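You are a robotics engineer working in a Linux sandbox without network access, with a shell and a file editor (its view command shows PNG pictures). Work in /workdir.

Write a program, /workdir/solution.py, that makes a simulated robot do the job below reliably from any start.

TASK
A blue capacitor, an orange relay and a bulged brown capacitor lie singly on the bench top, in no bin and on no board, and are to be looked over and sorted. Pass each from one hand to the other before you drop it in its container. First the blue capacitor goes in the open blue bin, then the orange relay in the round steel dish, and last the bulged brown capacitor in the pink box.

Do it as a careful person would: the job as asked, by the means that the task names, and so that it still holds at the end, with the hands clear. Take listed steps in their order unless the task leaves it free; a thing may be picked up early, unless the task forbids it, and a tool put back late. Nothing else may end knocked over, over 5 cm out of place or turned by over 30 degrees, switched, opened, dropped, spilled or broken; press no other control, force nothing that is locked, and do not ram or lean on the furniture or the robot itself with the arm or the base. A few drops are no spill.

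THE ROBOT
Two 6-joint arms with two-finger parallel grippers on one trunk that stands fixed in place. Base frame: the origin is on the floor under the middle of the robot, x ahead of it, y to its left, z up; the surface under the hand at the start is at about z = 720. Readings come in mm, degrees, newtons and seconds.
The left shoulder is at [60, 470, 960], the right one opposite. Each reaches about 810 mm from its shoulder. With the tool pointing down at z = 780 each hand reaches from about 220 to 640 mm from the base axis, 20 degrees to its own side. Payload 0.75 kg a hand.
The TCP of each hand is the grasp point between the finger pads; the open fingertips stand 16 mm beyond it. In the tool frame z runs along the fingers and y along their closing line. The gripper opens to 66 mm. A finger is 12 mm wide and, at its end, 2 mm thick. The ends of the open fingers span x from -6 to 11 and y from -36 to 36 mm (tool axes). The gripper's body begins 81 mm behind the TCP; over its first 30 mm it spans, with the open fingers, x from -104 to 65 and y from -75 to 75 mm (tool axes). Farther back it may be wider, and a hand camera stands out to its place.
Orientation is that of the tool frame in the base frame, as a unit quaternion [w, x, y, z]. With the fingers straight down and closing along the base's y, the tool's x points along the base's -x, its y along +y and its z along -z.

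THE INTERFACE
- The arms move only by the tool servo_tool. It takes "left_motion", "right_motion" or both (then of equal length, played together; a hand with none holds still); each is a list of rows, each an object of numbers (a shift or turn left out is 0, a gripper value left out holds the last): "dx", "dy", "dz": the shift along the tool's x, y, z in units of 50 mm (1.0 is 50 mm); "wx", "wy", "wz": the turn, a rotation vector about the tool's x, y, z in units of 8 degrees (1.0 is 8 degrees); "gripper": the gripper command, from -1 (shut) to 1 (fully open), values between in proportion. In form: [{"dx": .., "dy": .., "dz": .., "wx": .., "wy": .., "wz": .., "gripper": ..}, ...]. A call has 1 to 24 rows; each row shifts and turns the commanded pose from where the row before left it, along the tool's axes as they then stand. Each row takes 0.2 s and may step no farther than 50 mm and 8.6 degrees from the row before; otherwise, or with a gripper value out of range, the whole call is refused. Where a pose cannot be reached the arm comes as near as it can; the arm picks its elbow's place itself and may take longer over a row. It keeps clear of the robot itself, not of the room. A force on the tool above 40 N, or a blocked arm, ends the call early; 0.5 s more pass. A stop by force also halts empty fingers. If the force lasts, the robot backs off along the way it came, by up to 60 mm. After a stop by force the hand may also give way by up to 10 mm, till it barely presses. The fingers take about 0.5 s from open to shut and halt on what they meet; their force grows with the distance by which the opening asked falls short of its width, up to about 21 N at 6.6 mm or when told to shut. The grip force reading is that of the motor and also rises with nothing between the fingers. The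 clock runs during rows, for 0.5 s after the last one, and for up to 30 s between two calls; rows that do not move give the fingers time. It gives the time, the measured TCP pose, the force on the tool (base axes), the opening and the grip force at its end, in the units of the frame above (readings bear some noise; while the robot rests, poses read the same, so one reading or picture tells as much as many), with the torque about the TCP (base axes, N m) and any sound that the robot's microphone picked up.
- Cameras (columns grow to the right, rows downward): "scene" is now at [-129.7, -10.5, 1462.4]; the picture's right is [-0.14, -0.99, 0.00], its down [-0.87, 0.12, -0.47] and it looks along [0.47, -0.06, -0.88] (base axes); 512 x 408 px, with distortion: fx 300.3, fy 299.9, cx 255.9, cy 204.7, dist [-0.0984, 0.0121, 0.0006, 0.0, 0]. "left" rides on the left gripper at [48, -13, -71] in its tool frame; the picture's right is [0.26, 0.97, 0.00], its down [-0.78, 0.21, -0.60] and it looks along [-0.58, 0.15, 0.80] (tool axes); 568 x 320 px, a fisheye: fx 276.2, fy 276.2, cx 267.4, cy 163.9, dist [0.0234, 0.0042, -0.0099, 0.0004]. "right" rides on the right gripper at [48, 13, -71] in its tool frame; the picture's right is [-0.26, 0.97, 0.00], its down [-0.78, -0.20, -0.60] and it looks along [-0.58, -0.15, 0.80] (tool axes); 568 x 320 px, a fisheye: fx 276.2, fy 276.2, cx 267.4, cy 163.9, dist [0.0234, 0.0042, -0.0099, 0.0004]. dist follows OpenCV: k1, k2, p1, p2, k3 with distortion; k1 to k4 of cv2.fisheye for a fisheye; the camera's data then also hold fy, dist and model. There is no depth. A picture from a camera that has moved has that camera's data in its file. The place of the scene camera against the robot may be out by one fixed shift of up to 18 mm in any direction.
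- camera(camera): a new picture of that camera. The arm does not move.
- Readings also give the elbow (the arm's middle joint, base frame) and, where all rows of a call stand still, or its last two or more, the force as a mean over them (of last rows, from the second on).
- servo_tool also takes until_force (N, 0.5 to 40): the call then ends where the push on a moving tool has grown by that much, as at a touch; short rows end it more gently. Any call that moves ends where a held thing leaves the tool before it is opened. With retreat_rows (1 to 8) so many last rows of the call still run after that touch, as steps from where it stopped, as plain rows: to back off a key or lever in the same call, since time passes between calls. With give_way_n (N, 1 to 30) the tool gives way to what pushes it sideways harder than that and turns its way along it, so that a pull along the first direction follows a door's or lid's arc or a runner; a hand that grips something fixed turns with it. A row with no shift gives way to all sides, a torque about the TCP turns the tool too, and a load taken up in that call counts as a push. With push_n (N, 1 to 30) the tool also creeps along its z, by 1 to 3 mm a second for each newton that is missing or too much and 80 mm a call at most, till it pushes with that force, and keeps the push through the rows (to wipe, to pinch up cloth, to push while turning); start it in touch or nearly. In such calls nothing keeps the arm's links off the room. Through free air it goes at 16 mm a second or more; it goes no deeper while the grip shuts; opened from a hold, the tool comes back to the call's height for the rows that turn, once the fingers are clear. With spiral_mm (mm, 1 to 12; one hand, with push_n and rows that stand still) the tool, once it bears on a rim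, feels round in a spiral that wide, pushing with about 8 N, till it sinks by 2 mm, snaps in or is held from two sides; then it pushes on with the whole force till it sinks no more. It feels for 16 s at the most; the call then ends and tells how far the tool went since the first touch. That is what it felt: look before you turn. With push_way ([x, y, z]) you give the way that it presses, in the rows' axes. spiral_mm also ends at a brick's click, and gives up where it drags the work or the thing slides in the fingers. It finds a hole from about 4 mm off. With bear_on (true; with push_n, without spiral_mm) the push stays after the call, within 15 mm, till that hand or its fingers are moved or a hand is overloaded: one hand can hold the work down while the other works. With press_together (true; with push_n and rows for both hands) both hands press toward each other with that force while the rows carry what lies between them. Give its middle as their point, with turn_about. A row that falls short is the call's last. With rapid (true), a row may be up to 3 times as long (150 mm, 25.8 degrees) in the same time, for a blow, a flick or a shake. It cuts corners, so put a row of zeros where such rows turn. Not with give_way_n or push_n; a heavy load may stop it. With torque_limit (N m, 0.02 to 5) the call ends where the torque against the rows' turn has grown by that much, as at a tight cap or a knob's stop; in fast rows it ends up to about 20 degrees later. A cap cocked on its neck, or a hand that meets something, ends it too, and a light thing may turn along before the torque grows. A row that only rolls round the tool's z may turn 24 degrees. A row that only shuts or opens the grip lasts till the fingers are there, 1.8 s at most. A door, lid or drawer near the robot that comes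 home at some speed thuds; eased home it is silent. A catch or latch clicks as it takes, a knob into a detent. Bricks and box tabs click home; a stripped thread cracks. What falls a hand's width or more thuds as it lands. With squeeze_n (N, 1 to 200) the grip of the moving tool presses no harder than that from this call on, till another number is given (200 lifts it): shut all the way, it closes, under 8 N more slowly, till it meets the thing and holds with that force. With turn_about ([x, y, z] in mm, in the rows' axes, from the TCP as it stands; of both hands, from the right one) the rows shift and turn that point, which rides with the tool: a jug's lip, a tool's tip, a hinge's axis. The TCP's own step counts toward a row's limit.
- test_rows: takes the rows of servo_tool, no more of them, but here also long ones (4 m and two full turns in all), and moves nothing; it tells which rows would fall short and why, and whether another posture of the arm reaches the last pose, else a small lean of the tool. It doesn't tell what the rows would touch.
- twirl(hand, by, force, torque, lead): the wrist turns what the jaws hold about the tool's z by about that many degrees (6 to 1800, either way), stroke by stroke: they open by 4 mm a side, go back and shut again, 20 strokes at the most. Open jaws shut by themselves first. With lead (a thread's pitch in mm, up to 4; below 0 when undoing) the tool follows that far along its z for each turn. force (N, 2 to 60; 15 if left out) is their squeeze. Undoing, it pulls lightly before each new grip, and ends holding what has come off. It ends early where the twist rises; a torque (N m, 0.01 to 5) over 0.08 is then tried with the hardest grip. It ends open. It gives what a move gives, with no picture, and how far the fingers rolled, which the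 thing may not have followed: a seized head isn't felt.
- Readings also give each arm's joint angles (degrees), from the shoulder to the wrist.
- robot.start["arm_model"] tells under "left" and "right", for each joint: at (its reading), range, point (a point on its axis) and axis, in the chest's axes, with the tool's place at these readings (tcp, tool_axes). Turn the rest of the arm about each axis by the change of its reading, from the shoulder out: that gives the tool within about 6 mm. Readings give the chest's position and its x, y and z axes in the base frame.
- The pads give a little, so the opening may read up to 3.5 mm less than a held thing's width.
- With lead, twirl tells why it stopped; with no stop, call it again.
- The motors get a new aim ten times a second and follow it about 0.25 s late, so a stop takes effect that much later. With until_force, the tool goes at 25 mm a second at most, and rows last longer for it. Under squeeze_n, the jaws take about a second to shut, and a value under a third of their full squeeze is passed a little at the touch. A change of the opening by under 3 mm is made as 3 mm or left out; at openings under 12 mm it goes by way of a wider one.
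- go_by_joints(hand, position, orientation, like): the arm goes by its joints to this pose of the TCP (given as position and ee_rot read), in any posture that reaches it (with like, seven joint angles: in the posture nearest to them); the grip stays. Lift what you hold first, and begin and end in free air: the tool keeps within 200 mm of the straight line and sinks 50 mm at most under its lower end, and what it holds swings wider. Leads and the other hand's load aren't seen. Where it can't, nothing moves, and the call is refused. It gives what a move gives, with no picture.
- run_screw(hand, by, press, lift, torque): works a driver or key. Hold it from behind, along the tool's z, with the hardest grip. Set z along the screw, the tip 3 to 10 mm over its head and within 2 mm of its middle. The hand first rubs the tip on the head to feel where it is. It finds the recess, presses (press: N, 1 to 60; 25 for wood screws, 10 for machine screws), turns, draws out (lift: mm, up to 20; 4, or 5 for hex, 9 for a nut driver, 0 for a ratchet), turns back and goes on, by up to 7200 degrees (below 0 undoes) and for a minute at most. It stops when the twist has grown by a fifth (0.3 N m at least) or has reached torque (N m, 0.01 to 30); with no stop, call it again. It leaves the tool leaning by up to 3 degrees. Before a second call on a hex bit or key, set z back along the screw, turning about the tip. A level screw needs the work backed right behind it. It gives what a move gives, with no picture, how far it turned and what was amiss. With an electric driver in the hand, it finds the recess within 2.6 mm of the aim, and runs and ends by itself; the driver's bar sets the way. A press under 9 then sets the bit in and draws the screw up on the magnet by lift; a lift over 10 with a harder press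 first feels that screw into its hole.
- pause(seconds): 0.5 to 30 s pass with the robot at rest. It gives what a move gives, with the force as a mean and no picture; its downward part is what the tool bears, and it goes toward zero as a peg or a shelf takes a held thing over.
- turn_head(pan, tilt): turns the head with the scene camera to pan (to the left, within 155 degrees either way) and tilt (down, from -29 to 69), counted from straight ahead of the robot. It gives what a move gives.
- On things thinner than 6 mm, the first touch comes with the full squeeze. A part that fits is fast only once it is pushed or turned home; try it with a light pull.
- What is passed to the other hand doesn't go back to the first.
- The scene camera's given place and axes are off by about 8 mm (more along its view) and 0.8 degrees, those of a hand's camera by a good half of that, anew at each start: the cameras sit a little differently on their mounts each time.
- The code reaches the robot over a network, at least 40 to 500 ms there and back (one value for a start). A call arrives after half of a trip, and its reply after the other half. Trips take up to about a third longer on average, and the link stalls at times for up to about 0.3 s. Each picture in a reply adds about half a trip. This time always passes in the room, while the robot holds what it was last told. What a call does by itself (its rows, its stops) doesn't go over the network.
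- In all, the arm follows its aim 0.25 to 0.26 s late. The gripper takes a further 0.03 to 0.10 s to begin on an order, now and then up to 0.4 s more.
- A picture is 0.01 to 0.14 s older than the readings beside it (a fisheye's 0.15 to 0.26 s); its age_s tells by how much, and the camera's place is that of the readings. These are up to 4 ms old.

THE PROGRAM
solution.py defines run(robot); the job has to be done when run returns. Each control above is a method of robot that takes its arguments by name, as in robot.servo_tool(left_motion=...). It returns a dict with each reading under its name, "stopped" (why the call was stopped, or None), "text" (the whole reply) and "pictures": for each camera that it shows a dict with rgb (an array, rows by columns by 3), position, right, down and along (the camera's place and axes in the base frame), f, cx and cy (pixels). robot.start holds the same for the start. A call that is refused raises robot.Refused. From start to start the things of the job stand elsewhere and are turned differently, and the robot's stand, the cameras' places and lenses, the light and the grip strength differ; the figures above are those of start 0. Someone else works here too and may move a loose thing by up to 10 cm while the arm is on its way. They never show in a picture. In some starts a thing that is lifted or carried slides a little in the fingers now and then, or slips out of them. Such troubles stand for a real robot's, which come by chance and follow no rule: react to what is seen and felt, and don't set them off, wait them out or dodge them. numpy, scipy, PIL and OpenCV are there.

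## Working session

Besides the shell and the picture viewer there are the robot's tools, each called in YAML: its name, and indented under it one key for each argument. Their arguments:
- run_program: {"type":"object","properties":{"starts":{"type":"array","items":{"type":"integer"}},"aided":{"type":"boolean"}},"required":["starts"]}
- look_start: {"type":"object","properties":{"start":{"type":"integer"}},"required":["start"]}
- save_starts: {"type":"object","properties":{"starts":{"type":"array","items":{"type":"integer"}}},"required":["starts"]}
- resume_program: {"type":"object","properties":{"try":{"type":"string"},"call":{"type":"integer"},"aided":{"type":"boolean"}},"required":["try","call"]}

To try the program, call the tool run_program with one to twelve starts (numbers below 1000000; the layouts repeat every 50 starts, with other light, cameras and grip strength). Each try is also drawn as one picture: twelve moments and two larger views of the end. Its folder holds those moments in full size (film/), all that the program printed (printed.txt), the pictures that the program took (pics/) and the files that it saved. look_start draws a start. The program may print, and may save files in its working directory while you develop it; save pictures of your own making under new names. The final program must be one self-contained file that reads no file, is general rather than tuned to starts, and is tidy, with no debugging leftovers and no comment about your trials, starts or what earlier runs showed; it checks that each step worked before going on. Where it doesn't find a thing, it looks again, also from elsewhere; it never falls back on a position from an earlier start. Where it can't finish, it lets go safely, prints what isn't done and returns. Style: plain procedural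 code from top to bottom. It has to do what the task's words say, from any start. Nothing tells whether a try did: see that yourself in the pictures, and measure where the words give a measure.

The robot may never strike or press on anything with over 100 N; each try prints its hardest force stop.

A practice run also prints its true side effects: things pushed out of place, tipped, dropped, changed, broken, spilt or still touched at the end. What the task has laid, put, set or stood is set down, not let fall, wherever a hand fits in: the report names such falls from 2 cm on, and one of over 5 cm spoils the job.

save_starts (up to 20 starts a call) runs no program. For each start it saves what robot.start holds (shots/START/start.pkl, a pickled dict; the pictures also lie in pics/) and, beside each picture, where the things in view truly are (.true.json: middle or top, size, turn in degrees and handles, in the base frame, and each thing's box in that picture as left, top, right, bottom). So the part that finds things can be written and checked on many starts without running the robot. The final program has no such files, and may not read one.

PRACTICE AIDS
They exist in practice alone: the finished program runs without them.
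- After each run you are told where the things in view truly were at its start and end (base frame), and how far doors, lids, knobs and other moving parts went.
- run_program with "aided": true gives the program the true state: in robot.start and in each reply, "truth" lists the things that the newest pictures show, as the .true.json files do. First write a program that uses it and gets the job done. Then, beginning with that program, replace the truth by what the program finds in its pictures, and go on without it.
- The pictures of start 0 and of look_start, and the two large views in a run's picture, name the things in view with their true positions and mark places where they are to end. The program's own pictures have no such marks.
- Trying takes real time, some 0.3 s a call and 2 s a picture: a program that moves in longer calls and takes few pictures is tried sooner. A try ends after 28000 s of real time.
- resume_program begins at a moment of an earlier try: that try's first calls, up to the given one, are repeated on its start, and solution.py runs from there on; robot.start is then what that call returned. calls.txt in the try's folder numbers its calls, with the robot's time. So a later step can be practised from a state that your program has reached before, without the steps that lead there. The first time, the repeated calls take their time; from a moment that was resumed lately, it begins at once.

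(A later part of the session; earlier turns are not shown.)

View /workdir/review/s44.png

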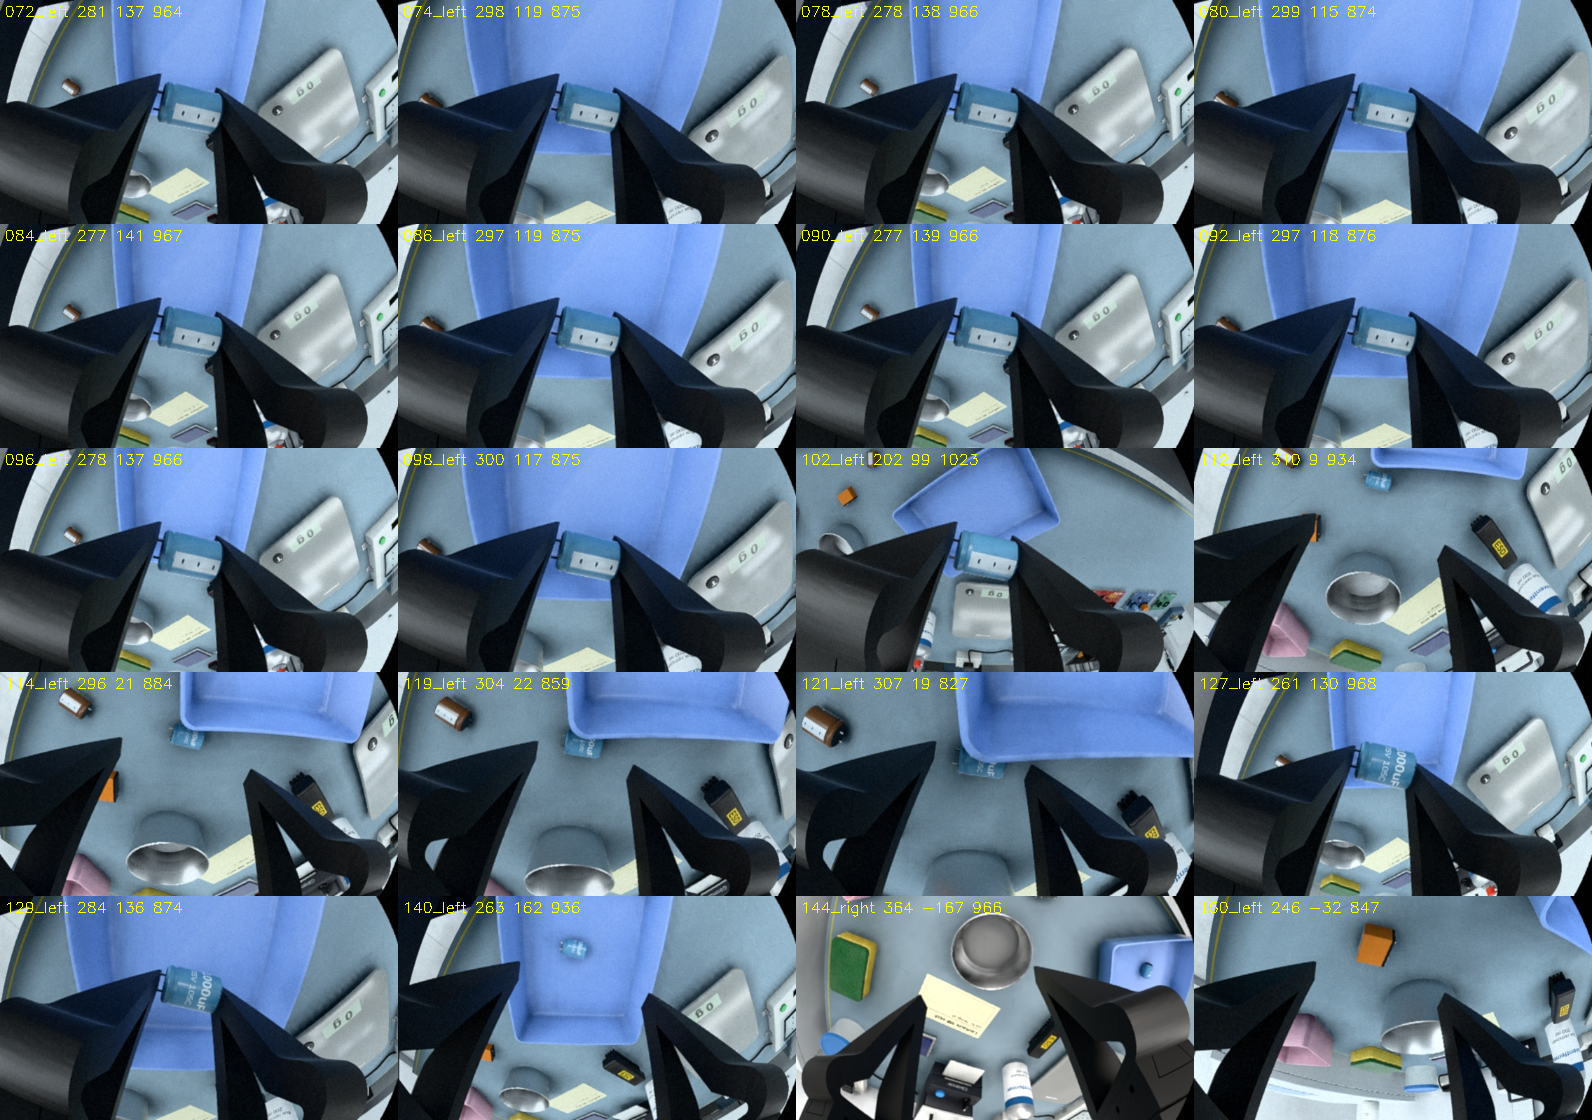

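View /workdir/review/s47.png

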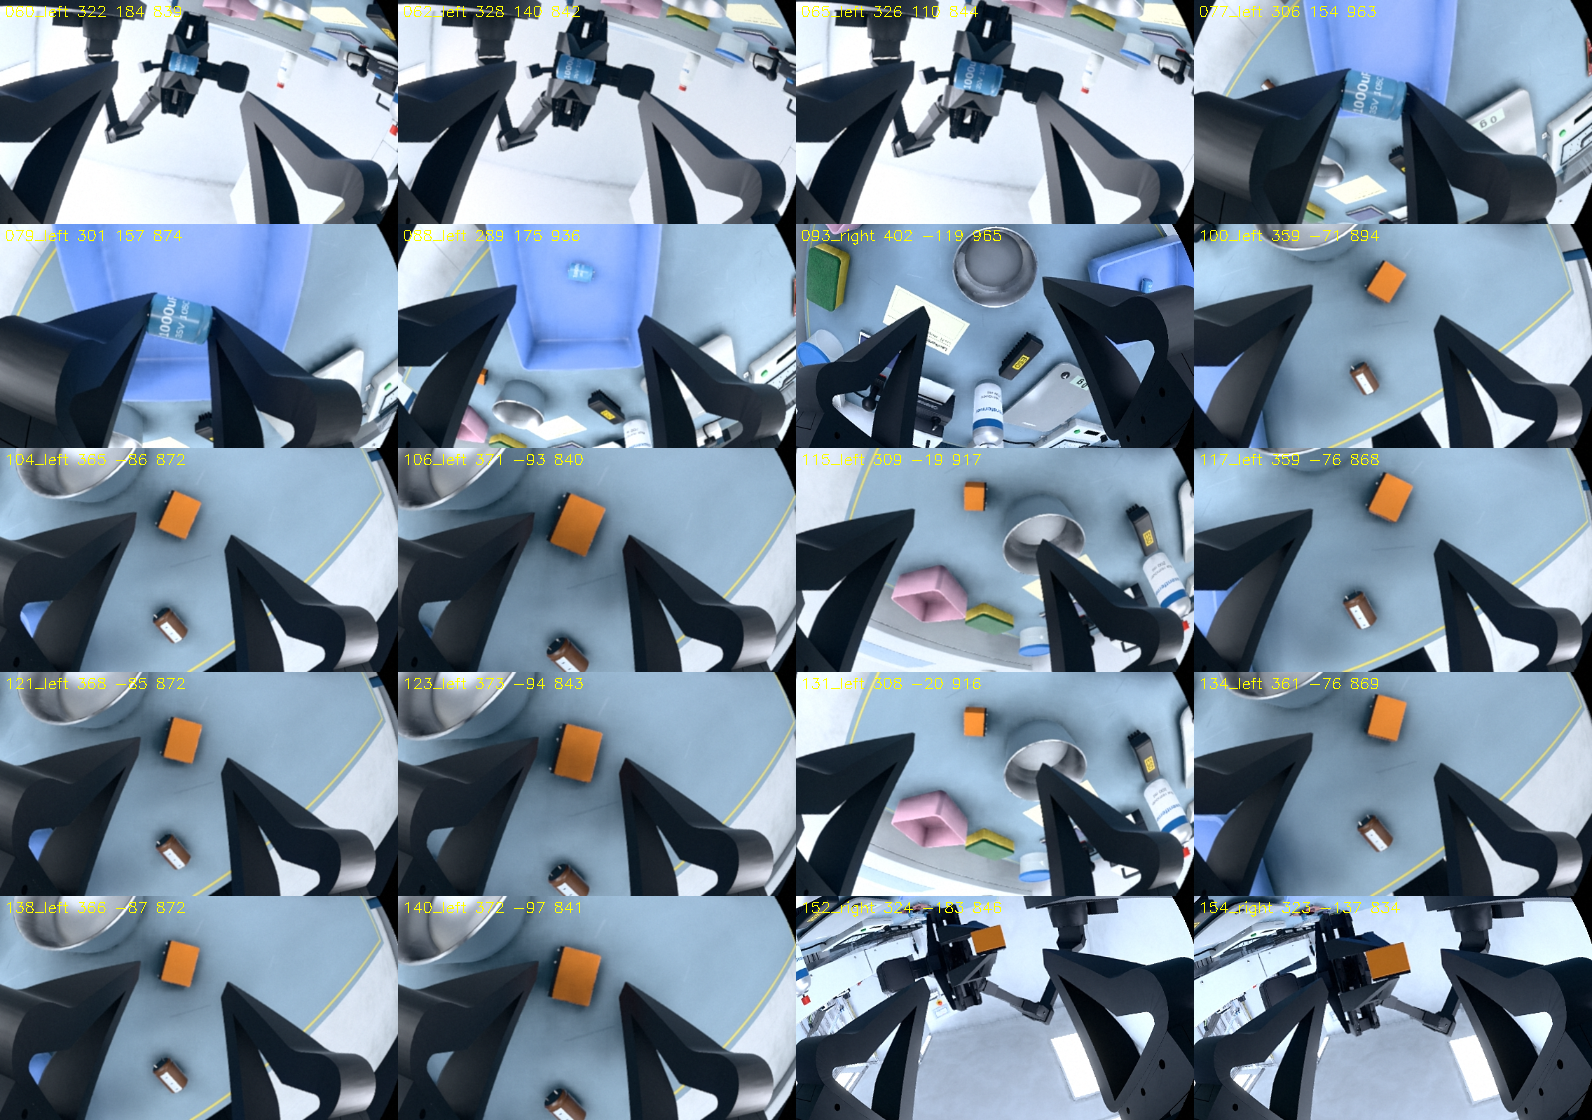

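View /workdir/review/s48.png

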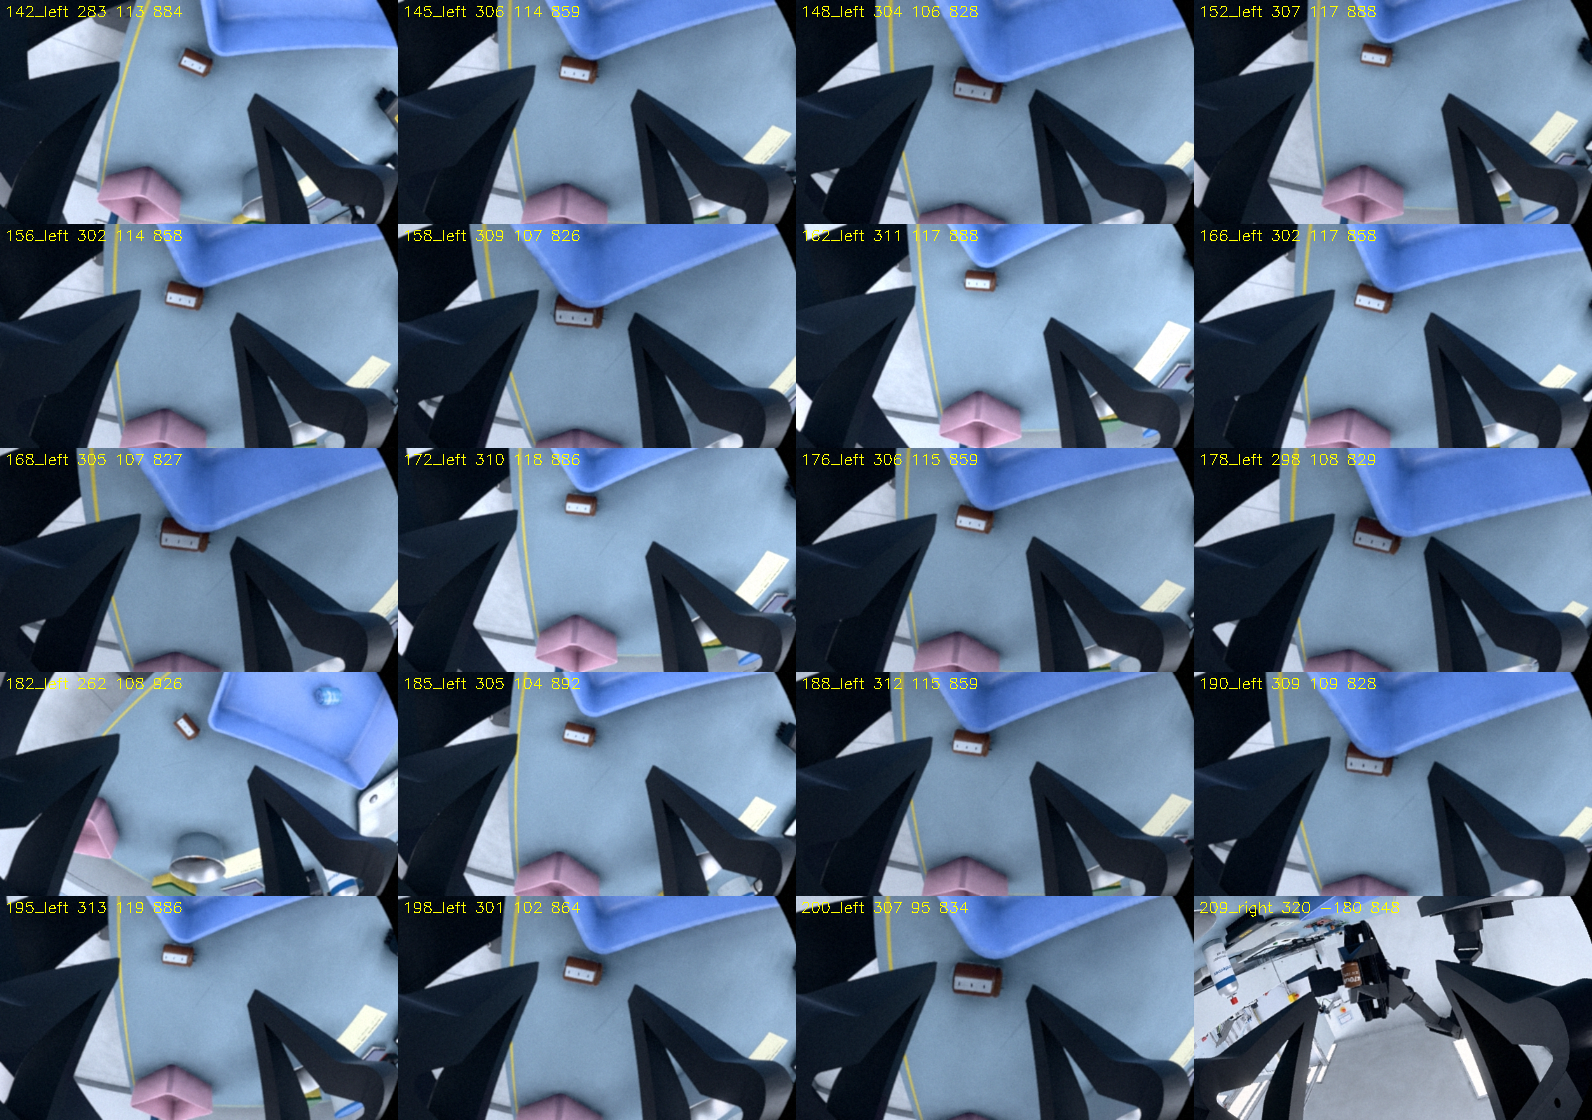

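View /workdir/review/s39.png

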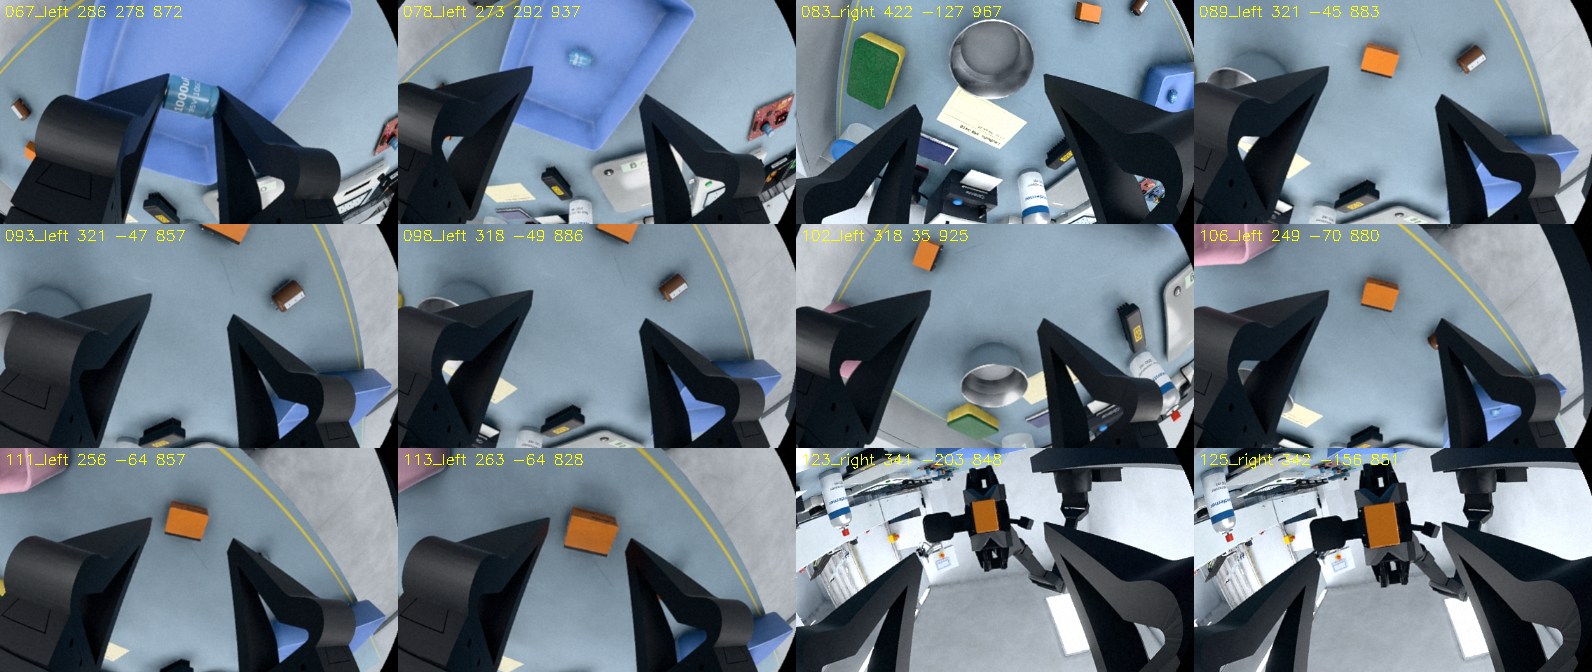

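```bash
cd /workdir && awk '{printf "%s %s %s (+%.1f)\n",$1,$2,$4,$2-p; p=$2}' runs/033_start47/calls.txt | sed -n '84,140p'; ls; cat build.sh; sed -n '1,50p;186,275p' solution.py
```

```text
84 155.2 servo_tool (+2.0)
85 156.5 servo_tool (+1.3)
86 158.2 servo_tool (+1.7)
87 160.6 servo_tool (+2.4)
88 161.9 servo_tool (+1.3)
89 167.4 servo_tool (+5.5)
90 167.8 camera (+0.4)
91 175.3 servo_tool (+7.5)
92 175.6 camera (+0.3)
93 178.6 servo_tool (+3.0)
94 180.0 servo_tool (+1.4)
95 180.4 camera (+0.4)
96 183.1 servo_tool (+2.7)
97 183.5 camera (+0.4)
98 185.4 servo_tool (+1.9)
99 187.2 servo_tool (+1.8)
100 189.3 servo_tool (+2.1)
101 191.7 servo_tool (+2.4)
102 193.0 servo_tool (+1.3)
103 198.6 servo_tool (+5.6)
104 198.9 camera (+0.3)
105 205.8 servo_tool (+6.9)
106 206.2 camera (+0.4)
107 209.0 servo_tool (+2.8)
108 210.5 servo_tool (+1.5)
109 211.8 servo_tool (+1.3)
110 212.1 camera (+0.3)
111 214.2 servo_tool (+2.1)
112 214.5 camera (+0.3)
113 216.9 servo_tool (+2.4)
114 218.1 servo_tool (+1.2)
115 220.6 servo_tool (+2.5)
116 226.0 servo_tool (+5.4)
117 231.7 servo_tool (+5.7)
118 234.1 servo_tool (+2.4)
119 235.4 servo_tool (+1.3)
120 236.7 servo_tool (+1.3)
121 238.3 servo_tool (+1.6)
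122 238.7 camera (+0.4)
123 240.5 servo_tool (+1.8)
124 240.8 camera (+0.3)
125 242.6 servo_tool (+1.8)
126 242.9 camera (+0.3)
127 245.1 servo_tool (+2.2)
128 246.4 servo_tool (+1.3)
129 248.9 servo_tool (+2.5)
130 250.6 servo_tool (+1.7)
131 254.1 servo_tool (+3.5)
132 255.1 go_by_joints (+1.0)
133 260.9 servo_tool (+5.8)
134 261.9 servo_tool (+1.0)
135 262.3 camera (+0.4)
136 265.1 servo_tool (+2.8)
137 265.5 camera (+0.4)
138 267.0 servo_tool (+1.5)
139 269.3 servo_tool (+2.3)
140 271.4 servo_tool (+2.1)
__pycache__
build.sh
old
pics
review
runs
shots
solution.py
src
start0
tmp
#!/bin/sh
cd /workdir
cat src/a_base.py src/b_camera.py src/c_find.py src/d_job.py > src/_all.py
if [ "$1" = debug ]; then cat src/_all.py src/z_debug.py $2 > solution.py; else cp src/_all.py solution.py; fi
python -m py_compile solution.py
"""Sorts three parts into their containers, passing each from one hand to the other on the way.

Lengths are in mm and places in the base frame unless a comment says otherwise.
A pose is a place and a matrix whose columns are the axes.
"""
from functools import partial
from itertools import product

import cv2
import numpy as np
from scipy.ndimage import map_coordinates
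from scipy.optimize import least_squares
from scipy.spatial.transform import Rotation

JOBS = (("blue capacitor", "blue bin"), ("orange relay", "steel dish"), ("brown capacitor", "pink box"))

UP = np.array([0.0, 0.0, 1.0])
BENCH_Z, FLOOR_Z, RIM_Z = 720.0, 724.0, 770.0
TRAVEL_Z, PASSING_Z, SURVEY_Z = 825.0, 870.0, 935.0
HOVER = 75.0                                     # the height over a part at which the hand lines up
MIDDLE = np.array([335.0, 0.0, BENCH_Z + 10])    # where both hands reach well
PLATFORM = (180.0, 833.0)                        # the front and the top of the robot's own base
WORK_AREA = np.array([[150.0, -480.0], [640.0, 480.0]])

HANDS = ("left", "right")
OTHER = {"left": "right", "right": "left"}
SIDE = {"left": 1.0, "right": -1.0}
UPPER_ARM, FOREARM, TOOL_LENGTH = 305.9, 300.0, 199.7
WIDE = 66.0
TIP = np.array([2.5, 0.0, 15.5])    # midway between the fingertips, in the tool frame

# For waist, lean, elbow bend, forearm roll, wrist pitch and tool roll: the range that is used,
# half the dead band that friction gives the joint, and how far it sags.
JOINT_RANGE = np.radians([[-130, 130], [-60, 79.5], [28, 150], [-165, 165], [12, 120], [-165, 165]])
JOINT_PLAY = np.radians([0.12, 0.95, 0.45, 0.10, 0.25, 0.15])
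JOINT_SAG = np.radians([0.0, 1.3, 0.4, 0.0, 0.0, 0.0])

# A finger in the tool frame, y counted from its pad: the edges that its camera sees against
# the room, and its cross sections as z, least x, greatest x and thickness.
FINGER_EDGES = np.array([[[13.35, 10.96, -6.22], [8.81, 2.02, 15.56]],
                         [[6.03, -0.07, 15.33], [1.55, -0.15, 15.16]],
                         [[-1.72, 0.11, 12.44], [-14.93, 3.75, -24.22]]])
FINGER_SECTIONS = np.array([[15.5, -1, 9, 2], [-6, -8.5, 13.5, 11], [-28, -17, 19, 21],
                            [-40, -20, 27, 28], [-55, -20, 32, 30], [-80, -22, 24, 32]])

state = {}


# ---------------------------------------------------------------- geometry



def joint_lag(hand):
    """How far each joint rests from its command."""
    lag = posture(hand, *tool_pose(hand)) - posture(hand, *state["aim"][hand])
    return np.clip(lag, JOINT_SAG - np.radians(3), JOINT_SAG + np.radians(3))


def move(hand, tip, axes, stride=35.0):
    """One straight move, aimed beyond the goal by what sag and friction will hold each joint back."""
    if not reachable(hand, tip, axes, slack=np.radians(8)):
        return False
    before, goal = (posture(hand, *pose) for pose in route(hand, tool_pose(hand), (tip, axes), 40)[-2:])
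    way = np.sign(goal - before) * (np.abs(goal - before) > np.radians(0.08))
    aim = forward(hand, goal - np.where(way != 0, state["sag"][hand] - way * JOINT_PLAY, joint_lag(hand)))
    poses = route(hand, state["aim"][hand], aim, stride) + [aim]
    for first in range(0, len(poses) - 1, 24):
        stretch = poses[first:first + 25]
        if not servo(hand, [row_between(start, end) for start, end in zip(stretch, stretch[1:])]):
            return False
        state["aim"][hand] = stretch[-1]
    sag = np.where(way != 0, joint_lag(hand) + way * JOINT_PLAY, state["sag"][hand])
    state["sag"][hand] = np.clip(sag, JOINT_SAG - np.radians(1.8), JOINT_SAG + np.radians(1.8))
    return True


def settle(hand, tip, axes, within=1.5, stride=35.0, tries=4):
    """Moves until the readings put the fingertips at the goal; fails if something holds them off it."""
    for _ in range(tries):
        if not move(hand, tip, axes, stride):
            return False
        if np.linalg.norm(tool_pose(hand)[0] - tip) < within:
            break
    return np.linalg.norm(tool_pose(hand)[0] - tip) < within + 4


def rise(hand):
    """Draws the hand back until it is well above the containers: along its fingers, or as near that as it reaches."""
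    tip, axes = tool_pose(hand)
    if tip[2] > TRAVEL_Z - 15:
        return True
    back = axes[:, 2] * (TRAVEL_Z - tip[2]) / min(axes[2, 2], -0.7)
    goals = [at_height(tip + share * back, TRAVEL_Z) for share in (1, 0.75, 0.5, 0.25, 0)]
    clear = next((goal for goal in goals if reachable(hand, goal, axes, slack=np.radians(4))), goals[0])
    return move(hand, clear, axes, stride=20.0)


def travel(hand, tip, axes):
    """Crosses over the containers to a pose above them."""
    if not rise(hand):
        return False
    if apart(tip, tool_pose(hand)[0]) > 40 and tip[2] < TRAVEL_Z - 15:
        above = tip + axes[:, 2] * (TRAVEL_Z - tip[2]) / axes[2, 2]
        return move(hand, above, axes) and move(hand, tip, axes)
    return move(hand, tip, axes)


def park_pose(hand):
    return np.array([300.0, 370 * SIDE[hand], SURVEY_Z]), facing(0)


def park(hand):
    """Takes the hand aside, the last of the way by its joints, which makes its command known exactly."""
    tip, axes = park_pose(hand)
    if np.linalg.norm(tool_pose(hand)[0] - tip) < 30:
        return
    travel(hand, tip, axes)
    aim = forward(hand, posture(hand, tip, axes) - JOINT_SAG)
    x, y, z, w = Rotation.from_matrix(aim[1]).as_quat().tolist()
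    try:
        state["reading"] = state["robot"].go_by_joints(
            hand=hand, position=(aim[0] - aim[1] @ TIP).tolist(), orientation=[w, x, y, z])
    except state["robot"].Refused:
        return
    state["aim"][hand] = tool_pose(hand) if state["reading"]["stopped"] else aim
    state["sag"][hand] = JOINT_SAG.copy()


def grip(hand, width):
    """Sets the fingers' opening, a second time if a stop halted them."""
    rows = [{"gripper": float(np.clip(2 * width / WIDE - 1, -1, 1))}]
    return servo(hand, rows) or servo(hand, rows)


def holding(hand):
    """Whether fingers that were told to shut are kept apart by a part."""
    return 9 < opening(hand) < 40


# ---------------------------------------------------------------- the hand cameras
```

```bash
cd /workdir && sed -n '414,895p' solution.py
```

```text
def look(hand):
    picture = state["robot"].camera(camera=hand)["pictures"][hand]
    if hand not in state["mat"]:
        measure_mount(hand, picture)
    return make_view(hand, picture)


def coloured(view, name):
    """The pixels that have the hue of a thing; red and blue are log ratios to green, counted from the mat's."""
    red, blue = view["red"], view["blue"]
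    if name == "blue bin":
        return (blue + 0.75 * red > 0.1) & (blue > 0.1) & (red < 0.12)
    if name == "pink box":
        return (red > 0.27) & (blue > -0.12)
    if name == "steel dish":
        return (red - 0.5 * blue > 0.06) & (red < 0.27) & (blue > -0.2) & (blue < 0.04)
    if name == "blue capacitor":
        return (red < -0.13) & (blue > -0.15) & (blue + 0.75 * red < 0.08) & (view["light"][..., 2] > 0.35)
    least, yellowest = (0.33, 2.6) if name == "orange relay" else (0.2, 1.7)
    return (red > least) & (blue < -0.5 * least) & (blue > -yellowest * red) & (view["light"][..., 2] < 1)


# ---------------------------------------------------------------- finding the containers

# The rim, the turn after which it looks the same, and how much outer wall shows the container's
# own colour: the dish's only mirrors the mat.
CONTAINERS = {"blue bin": dict(rim=rectangle(210, 150), period=180, wall=50),
              "steel dish": dict(rim=circle(45.5), period=1, wall=0),
              "pink box": dict(rim=rectangle(100, 100), period=90, wall=50)}
CELL = 2.0


def rim_of(name, yaw):
    return CONTAINERS[name]["rim"] @ turn(yaw * UP)[:2, :2].T


def container_template(name, yaw, to_eye):
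    """Weights for a container's silhouette on the level of its rim, and against a band round it."""
    rim = rim_of(name, yaw)
    shrink = to_eye[2] / (to_eye[2] + CONTAINERS[name]["wall"])
    corners = np.vstack([rim, to_eye[:2] + (0.93 * rim - to_eye[:2]) * shrink]) / CELL
    half = int(np.abs(corners).max()) + 7
    inside = np.zeros((2 * half + 1, 2 * half + 1), np.uint8)
    cv2.fillConvexPoly(inside, cv2.convexHull(np.int32((corners + half) * 16)), 1, shift=4)
    band = cv2.dilate(inside, disc(11)) - inside
    return np.float32(inside / inside.sum() - band / band.sum()) / 2


def container_evidence(view, name):
    """From 1 where a pixel has a container's hue to -1 where it hasn't; shade, glare and parts tell little."""
    light = view["light"][..., 1]
    glare = light > 1.3 if name == "steel dish" else False
    telling = view["clear"] & ~(coloured(view, "blue capacitor") | coloured(view, "orange relay"))
    return telling * np.where(coloured(view, name), 1 - 1.2 * glare, -np.clip(2 * light - 0.7, 0.3, 1))


def find_container(view, name):
    """The best match for a container in a view, or None. Far from its last place it has to beat all matches so far."""
    known = state["containers"].get(name)
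    to_eye = (view["eye"][2] - RIM_Z) * UP
    low, high = np.clip(view["eye"][:2] + np.array([[-2], [2]]) * to_eye[2], *WORK_AREA)
    grid = level_grid(low - 120, high + 120, CELL, RIM_Z)
    moved = np.linalg.norm(grid - known["place"], axis=-1) if known else np.zeros(grid.shape[:2])
    to_beat = np.where(moved < 130, 0.15, state["best_match"][name]) + ~in_work_area(grid)
    for place in state["ruled_out"][name]:
        to_beat += np.linalg.norm(grid - place, axis=-1) < 45
    evidence = sample(container_evidence(view, name), project(view, grid), "constant")
    evidence *= np.linalg.norm(grid - view["eye"], axis=-1) < 2 * to_eye[2]
    yaws = np.radians(np.arange(0, CONTAINERS[name]["period"], 15))
    for spread in (12, 6, 0):
        matches = []
        for yaw in yaws:
            template = container_template(name, yaw, to_eye)
            score, seen = cv2.filter2D(evidence, -1, template), cv2.filter2D(np.abs(evidence), -1, np.abs(template))
            merit = np.where(score > to_beat, 2 * score - seen - 0.0003 * np.minimum(moved, 60), -9)
            index = merit.argmax()
            matches.append((merit.flat[index], score.flat[index], seen.flat[index], index, yaw))
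        merit, score, seen, index, yaw = max(matches)
        if merit == -9:
            return None
        place = grid.reshape(-1, 3)[index]
        to_eye = view["eye"] - place
        yaws = yaw + np.radians([-spread, -spread / 2, 0, spread / 2, spread] if len(yaws) > 1 else [0])
    least = 0.05 if known and apart(place, known["place"]) < 25 else 0.1
    if score < 0.2 or score * (score / seen - 0.5) < least:
        return None
    doubt = 0.08 * np.linalg.norm(to_eye) + 80 * max(0, 0.6 - seen)
    return dict(place=place, yaw=yaw, score=score, doubt=doubt)


def outside_rim(name, points):
    """How far points lie outside a container's rim as seen from above; less than zero inside it."""
    known = state["containers"][name]
    rim = rim_of(name, known["yaw"])
    middles = (rim + np.roll(rim, 1, 0)) / 2
    return ((points[..., :2] - known["place"][:2]) @ unit(middles).T - np.linalg.norm(middles, axis=1)).max(-1)


def container_at(place):
    return next((name for name in state["containers"] if outside_rim(name, place) < 0), None)


# ---------------------------------------------------------------- finding the parts

def solid(ring, length, order, size, period, bare_end=False):
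    """A part's coloured body at rest: a prism whose length and ring lie along the axes in this order.

    Its size is that of the whole part, pins and all; it looks the same after turning by its period.
    """
    count = len(ring)
    low, high = (np.c_[np.full(count, end), ring][:, np.argsort(order)] for end in (-length / 2, length / 2))
    following = np.roll(np.arange(count), -1)
    edges, faces = [], []
    for k, n in enumerate(following):
        edges += [(low[k], low[n]), (high[k], high[n]), (low[n], high[n])]
        faces += [(k, count), (k, count + 1), (k, n)]
    middles = np.vstack([(low + high + low[following] + high[following]) / 4, low.mean(0), high.mean(0)])
    corners = np.vstack([low, high])
    return dict(size=np.array(size, float), corners=corners * size / np.ptp(corners, axis=0), period=period,
                edges=np.array(edges), faces=np.array(faces), middles=middles,
                coloured=np.r_[np.ones(count + 1, bool), not bare_end])


# The ways in which each part can rest, the likeliest first; and the mix of red, green and blue that
# is strong on it, with the range of that strength on the bench.
CAPACITOR = (solid(circle(8.9), 23.7, (0, 1, 2), (28, 18, 18), 180),
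             solid(circle(8.9), 23.7, (2, 0, 1), (18, 18, 28), 1))
BULGED = (solid(circle(8.8), 22.5, (0, 1, 2), (28, 18, 18), 360, bare_end=True),
          solid(circle(8.8), 22.5, (2, 0, 1), (18, 18, 28), 1))
RELAY = (solid(rectangle(29, 15), 19.4, (0, 1, 2), (24, 29, 15), 360, bare_end=True),
         solid(rectangle(29, 15), 19.4, (2, 1, 0), (15, 29, 24), 180),
         solid(rectangle(29, 15), 19.4, (0, 2, 1), (24, 15, 29), 360, bare_end=True))
PARTS = {"blue capacitor": dict(rests=CAPACITOR, mix=(-1, 1, 0), strength=(0.12, 1.0), striped=True),
         "orange relay": dict(rests=RELAY, mix=(1, 0, -1.24), strength=(0.6, 3.0), striped=False),
         "brown capacitor": dict(rests=BULGED, mix=(1, 0, -1.24), strength=(0.1, 0.6), striped=True)}
WAYS = circle(1, 36)


def patches(view, name, distance, striped=False, strict=False):
    """The patches with a part's hue: with its white stripe if striped, without shade and mirror images if strict.

    Each has a convex outline, the directions in which a finger or the picture's edge cuts that short,
    the strength of its colour and an image that is about 1 on it.
    """
    strength = view["light"] @ np.float32(PARTS[name]["mix"])
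    scale = view["f"] / distance
    faintest, window = (0.65, 50) if strict else (0.33, 16)
    seeds = np.where(coloured(view, name) & view["free"] & (strength > 0.06), strength, np.float32(0))
    seeds = cv2.morphologyEx(seeds, cv2.MORPH_OPEN, np.ones((2, 2)))
    seeds = np.uint8(seeds > faintest * cv2.dilate(seeds, np.ones((int(window * scale) + 1,) * 2)))
    gap = disc((11 if PARTS[name]["striped"] else 2) * scale)
    count, labels, stats, _ = cv2.connectedComponentsWithStats(cv2.morphologyEx(seeds, cv2.MORPH_CLOSE, gap))
    for label in range(1, count):
        core = seeds * (labels == label)
        if not (25 < stats[label, cv2.CC_STAT_AREA] / scale ** 2 < 2000 and core.any()):
            continue
        level = np.percentile(strength[core > 0], 60)
        image = np.clip(strength / level, -0.5, 1)
        near = cv2.dilate(core, disc(5))
        if striped:
            possible = ((near > 0) | (view["red"] < 0.22)) & ~coloured(view, "blue bin")
            near = cv2.dilate(core, disc(18 * scale)) * possible
            pale = view["light"][..., 0] / np.percentile(view["light"][..., 0][near > 0], 60)
            image = np.maximum(image, np.clip((pale - 1.15) / 0.25, 0, 1)) * near
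            image = cv2.morphologyEx(image, cv2.MORPH_CLOSE, disc(2 + 2 * scale))
        pieces = cv2.connectedComponents(near * view["free"] * (image > faintest))[1]
        shares = np.bincount(pieces[core > 0], minlength=pieces.max() + 1) / core.sum()
        body = cv2.findNonZero(np.uint8((shares[pieces] > 0.08) & (pieces > 0)))
        if body is not None:
            hull = cv2.convexHull(body)[:, 0]
            farthest = hull[(hull @ WAYS.T).argmax(0)]
            cut = ~view["inner"][farthest[:, 1], farthest[:, 0]]
            if cut.mean() < 0.7:
                yield dict(hull=hull.astype(float), cut=cut, level=level, image=image, strict=strict)


def middle_of(patch):
    return (patch["hull"].min(0) + patch["hull"].max(0)) / 2


def changed(part, change):
    return dict(part, place=part["place"] + change[:3], axes=turn(np.radians(change[3:])) @ part["axes"])


def end_for_end(part):
    """A part's axes, and those of the part turned end for end if it then looks different."""
    return [part["axes"] @ turn(np.radians(flip) * UP) for flip in range(0, part["shape"]["period"], 180)]


def part_pixels(view, part, points):
    return project(view, part["place"] + points @ part["axes"].T)


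def bounding_edges(view, part):
    """The edges round the coloured faces that a view shows of a part, and the middle of the face inside each."""
    shape = part["shape"]
    eye = part["axes"].T @ (view["eye"] - part["place"])
    shown = (shape["coloured"] & (((eye - shape["middles"]) * shape["middles"]).sum(1) > 0))[shape["faces"]]
    bounding = shown.sum(1) == 1
    return shape["edges"][bounding], shape["middles"][shape["faces"][bounding][shown[bounding]]]


def hull_misfit(view, part, patch):
    """How much farther the part's colour should reach than a patch does, in each direction."""
    corners = bounding_edges(view, part)[0].reshape(-1, 3)
    pixels = part_pixels(view, part, np.vstack([corners, np.zeros(3)]))
    misfit = (pixels @ WAYS.T).max(0) - (patch["hull"] @ WAYS.T).max(0)
    return np.where(patch["cut"] & (misfit > 0), 0.25 * misfit, misfit)


def outline(view, part):
    """Points round a part's colour, in its own frame, and the way out in the picture at each."""
    points = []
    for (start, end), middle in zip(*bounding_edges(view, part)):
        count = max(1, round(np.linalg.norm(end - start) / 1.5))
        for share in (np.arange(count) + 0.5) / count:
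            point = start + share * (end - start)
            points.append((point, point + 0.01 * (end - start), point + 0.01 * (middle - point)))
    points = np.reshape(points, (-1, 3, 3))
    pixels, ahead, inside = np.moveaxis(part_pixels(view, part, points), 1, 0)
    outward = unit(ahead - pixels)[:, ::-1] * [1, -1]
    return points[:, 0], -outward * np.sign(((inside - pixels) * outward).sum(1))[:, None]


def fit_part(view, part, patch, doubt):
    """Moves a part onto a patch, then onto the edges there; doubt is how far it may be off (mm, degrees)."""
    doubt = np.array(doubt, float)
    change = least_squares(lambda c: np.r_[hull_misfit(view, changed(part, c), patch), 3 * c / doubt],
                           np.zeros(6), x_scale=doubt).x

    def pixels(c):
        return part_pixels(view, changed(part, c), points)

    scale = view["f"] / np.linalg.norm(part["place"] + change[:3] - view["eye"])
    coarse = max(1, 0.6 * scale)
    for reach in (3 * coarse, 2 * coarse):
        points, outward = outline(view, changed(part, change))
        edge, found = nearest_edges(patch["image"], pixels(change), outward, reach, 0.12)
        change = least_squares(lambda c: np.r_[((pixels(c) - edge) * outward).sum(1)[found], 2 * c / doubt],
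                               change, loss="cauchy", f_scale=0.35 * reach, x_scale=doubt).x
    fitted = changed(part, change)
    close = found & (np.abs(((pixels(change) - edge) * outward).sum(1)) < 1.5 * coarse)
    misfit = np.sqrt(np.mean(hull_misfit(view, fitted, patch) ** 2))
    return dict(fitted, share=close.sum() / max(1, len(close)), misfit=misfit / scale)


def fit_resting(view, shape, patch, near, floor):
    """Fits of a part that rests on a level in one way, near a place, at the turns that suit the patch.

    A part that looks a little too large or too small may leave that level in the fit, and is put back on it after.
    """
    height = floor + shape["size"][2] / 2

    def on_floor(place):
        return view["eye"] + (place - view["eye"]) * (height - view["eye"][2]) / (place[2] - view["eye"][2])

    def width_misfit(part):
        misfit = hull_misfit(view, part, patch)
        return np.linalg.norm(misfit + np.roll(misfit, len(WAYS) // 2))

    yaws = np.radians(np.arange(0, shape["period"], 10))
    best = min((dict(shape=shape, place=on_floor(near), axes=turn(yaw * UP)) for yaw in yaws), key=width_misfit)
    doubt = 20, 20, 1, 2, 2, min(20, shape["period"] / 5)
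    fits = [fit_part(view, dict(best, axes=axes), patch, doubt) for axes in end_for_end(best)]
    return [dict(fit, place=on_floor(fit["place"])) for fit in fits if abs(fit["place"][2] - height) < 22]


def lies_on(view, place, container):
    """Whether the mat, or that container, shows round a place, as it doesn't round the parts on a circuit board."""
    ground = view["mat"] if container is None else view["clear"] & coloured(view, container)
    least = {None: 0.4, "steel dish": 0.1}.get(container, 0.55)
    pixels = project(view, at_height(place, BENCH_Z) + np.c_[circle(30), np.zeros(32)])
    return sample(ground, pixels, "constant").sum() > least * sample(view["clear"], pixels, "constant").sum()


def find_part(view, name, enough=0.2):
    """The likeliest sight of a part that rests on the mat or, once it has been lifted, in a container; or None.

    The quality that is enough for a sight at the part's last place may be set lower than elsewhere.
    """
    least, most = PARTS[name]["strength"]
    distance, lifted = view["eye"][2] - BENCH_Z, name in state["lifted"]
    sights = []
    for patch in [*patches(view, name, distance, PARTS[name]["striped"]), *patches(view, name, distance, strict=True)]:
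        place = on_level(view, middle_of(patch), BENCH_Z + 9)
        if place is None or not least < patch["level"] < most:
            continue
        within = container_at(place)
        as_before = within is None and name in state["parts"] and apart(place, state["parts"][name]["place"]) < 20
        if not (as_before or (lifted if within else in_work_area(place)) and lies_on(view, place, within)):
            continue
        for rank, shape in enumerate(PARTS[name]["rests"]):
            unlikely = (rank > 0) * (0.25 if lifted else 0.6) + 0.2 * patch["strict"] + apart(place, MIDDLE) / 600
            for sight in fit_resting(view, shape, patch, place, FLOOR_Z if within else BENCH_Z):
                quality = sight["share"] - sight["misfit"] / 4
                if quality > (enough if as_before else -0.2 if (name, within) in JOBS else 0.2):
                    sights.append(dict(sight, quality=quality, score=quality - unlikely))
    return max(sights, key=lambda sight: sight["score"], default=None)


def seen_again(view, name, enough):
    """Remembers a new sight of a part; tells whether there is one, or at least the part's hue at its last place."""
    sight = find_part(view, name, enough)
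    if sight:
        state["parts"][name] = sight
        return True
    middle = state["parts"][name]["place"] + level_grid((-6.0, -6.0), (7.0, 7.0), 2, 4.0)
    return sample(coloured(view, name), project(view, middle)).mean() > 0.3


def find_held(view, name, expected, doubt):
    """A part in the other hand, which may have pivoted and lie off its expected place by twice the doubt, or None."""
    distance = np.linalg.norm(expected["place"] - view["eye"])
    pixel = project(view, expected["place"])
    turns = [turn(np.radians(pivot) * UP) @ axes for pivot in (-15, 0, 15) for axes in end_for_end(expected)]
    sights = [fit_part(view, dict(expected, axes=axes), patch, (doubt, doubt, doubt, 3, 8, 5))
              for patch in patches(view, name, distance) for axes in turns
              if np.linalg.norm(middle_of(patch) - pixel) < 2 * doubt * view["f"] / distance]

    def offset(sight):
        return np.linalg.norm(sight["place"] - expected["place"]) / doubt

    sights = [sight for sight in sights if sight["misfit"] < 3.5 and offset(sight) < 2]
    return min(sights, key=lambda sight: sight["misfit"] + 0.1 * offset(sight), default=None)


def note_things(view):
    """Remembers all that a view shows, unless a better sight of it agrees; gives the names."""
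    names = []
    for name in CONTAINERS:
        sight, known = find_container(view, name), state["containers"].get(name)
        if sight:
            names.append(name)
            state["best_match"][name] = max(state["best_match"][name], sight["score"])
            agrees = known and apart(sight["place"], known["place"]) <= sight["doubt"]
            if not (agrees and known["doubt"] <= 0.7 * sight["doubt"]):
                state["containers"][name] = sight
    for name in PARTS:
        sight = find_part(view, name)
        if sight:
            names.append(name)
            state["parts"][name] = sight
    return names


# ---------------------------------------------------------------- looking round

def above(tip, axes, height):
    """The pose drawn back along the fingers, slantwise so that the camera keeps the place well in view."""
    return tip + axes @ [0.2 * height, 0, -height], axes


def pose_over(hand, place, distance):
    """A pose that shows a place this far beyond the fingertips, clear of what they hold, or None out of reach."""
    aside = 0.33 * distance - 17 if state["held"] is None else 0.19 * distance - 29
    for axes in leaning_outward(hand, place):
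        tip = place + axes @ [aside, 0, -distance]
        if reachable(hand, tip, axes) and tip[2] > TRAVEL_Z - 15:
            return tip, axes
    return None


def close_views(hand, thing):
    """Poses to look from at the place where a thing was last seen."""
    if thing is None:
        return []
    outward = unit(at_height(thing["place"] - state["shoulder"][hand], 0))
    poses = [pose_over(hand, thing["place"] + shift * outward, distance)
             for shift, distance in ((0, 110), (0, 210), (70, 210), (-70, 210))]
    return [pose for pose in poses if pose]


def wide_views(hand):
    """Poses to look from all over this hand's side of the bench."""
    side = SIDE[hand]
    poses = [(np.array([x, side * y, SURVEY_Z]), facing(-side * np.radians(angle)))
             for x, y, angle in ((250, 110, 0), (365, 170, 0), (250, -20, 0), (330, 200, 90), (300, 330, 0),
                                 (420, 40, 0), (280, 40, 90))]
    return [pose for pose in poses if reachable(hand, *pose)]


def look_from(hand, poses, name):
    """Looks from one pose after another until a thing is seen; tells whether it was."""
    park(OTHER[hand])
    for pose in poses:
        travel(hand, *pose)
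        if name in note_things(look(hand)):
            return True
    return False


def search(name, hands):
    """Looks for a thing where it was last seen, then everywhere."""
    known = state["parts"].get(name)
    return any(look_from(hand, close_views(hand, known) + wide_views(hand), name) for hand in hands)


def nearest_hand(place, hands):
    return min(hands, key=lambda hand: apart(place, state["shoulder"][hand]))


def locate(container, hands):
    """Finds a container and makes sure of it from close by; a place where it doesn't show from there is ruled out."""
    for _ in range(5):
        if container not in state["containers"] and not search(container, hands):
            break
        known = state["containers"][container]
        hand = nearest_hand(known["place"], hands)
        if not look_from(hand, close_views(hand, known), container):
            state["ruled_out"][container].append(state["containers"].pop(container)["place"])
            state["best_match"][container] = 0.0
        elif apart(state["containers"][container]["place"], known["place"]) < 130:
            return True
    return False


# ---------------------------------------------------------------- picking up

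def hand_points(width):
    """Points on the fingers, between them, on the camera and on the front of the gripper's body, in the tool frame."""
    gap = np.array([level_grid((TIP[0], -width / 2), (TIP[0] + 1, width / 2), 3, z) for z in (TIP[2], -10.0)])
    camera = level_grid((30.0, -25.0), (69.0, 26.0), 12.5, -58.0)
    bar = level_grid((-30.0, -75.0), (31.0, 76.0), 15, -81.0)
    mount = level_grid((-104.0, -30.0), (-30.0, 31.0), 15, -81.0)
    return np.vstack([points.reshape(-1, 3) for points in (finger_points(width), gap, camera, bar, mount)])


def room_round(points, name):
    """The least gap from these points to the containers, the other parts and the robot's own platform."""
    gaps = [np.hypot(np.maximum(points[:, 0] - PLATFORM[0], 0), np.maximum(points[:, 2] - PLATFORM[1], 0)) - 2]
    inset = 5 + 0.1 * np.maximum(RIM_Z - points[:, 2], 0)    # of the middle of a wall, which slopes inward
    for container in state["containers"]:
        gaps.append(np.hypot(outside_rim(container, points) + inset, np.maximum(points[:, 2] - RIM_Z + 5, 0)) - 5)
    for other, part in state["parts"].items():
        if other != name:
            gaps.append(np.linalg.norm(points - part["place"], axis=1) - 17)
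    return np.min(gaps)


def width_along(part, direction):
    return np.ptp(part["shape"]["corners"] @ (direction @ part["axes"]))


def yaw_of(part):
    return np.arctan2(part["axes"][1, 0], part["axes"][0, 0])


def grasp_pose(part, grasp):
    """The fingertips' pose for a grasp: by a side of the part, past its middle and just off what it rests on."""
    quarters = np.round((grasp["yaw"] - yaw_of(part)) / (np.pi / 2))
    axes = facing(yaw_of(part) + quarters * np.pi / 2 + grasp["skew"]) @ turn([0, grasp["tilt"], 0])
    depth = min(part["shape"]["size"][2] / 2 - 3.3 - 5 * abs(np.sin(grasp["tilt"])), 7)
    tip = part["place"] + axes[:, 2] * depth / np.cos(grasp["tilt"])
    return at_height(tip, max(tip[2], BENCH_Z)), axes


def room_for(name, grasp, tip, axes):
    """The least gap round the open hand, at a pose and on its way down to it."""
    points = (hand_points(grasp["width"] + grasp["spare"]) - TIP) @ axes.T
    return min(room_round(above(tip, axes, height)[0] + points, name) for height in (0, 25, 45))


def grasps(hand, name, skews):
    """The grasps, so many degrees off square, that are within reach and keep clear of everything else."""
    part = state["parts"][name]
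    now, now_axes = tool_pose(hand)
    for quarter, skew, tilt in product(range(4), np.radians(skews), np.radians(range(-36, 31, 6))):
        grasp = dict(yaw=yaw_of(part) + quarter * np.pi / 2, skew=skew, tilt=tilt)
        tip, axes = grasp_pose(part, grasp)
        if not (reachable(hand, tip, axes) and reachable(hand, *above(tip, axes, 100))):
            continue
        lined_up = (apart(above(tip, axes, HOVER)[0], now) < 18
                    and np.linalg.norm(turn_between(now_axes, axes)) < np.radians(15))
        awkward = 9 * abs(tilt) + 20 * abs(skew) + 3 * (quarter % 2) + 0.5 * abs(posture(hand, tip, axes)[5])
        for spare in (18, 11):
            grasp = dict(grasp, width=width_along(part, axes[:, 1]), spare=spare, lined_up=lined_up)
            room = room_for(name, grasp, tip, axes)
            if room > -2:
                yield dict(grasp, cost=awkward + 0.4 * (18 - spare) - min(room, 14) - 5 * lined_up)


def choose_grasp(hand, name):
```

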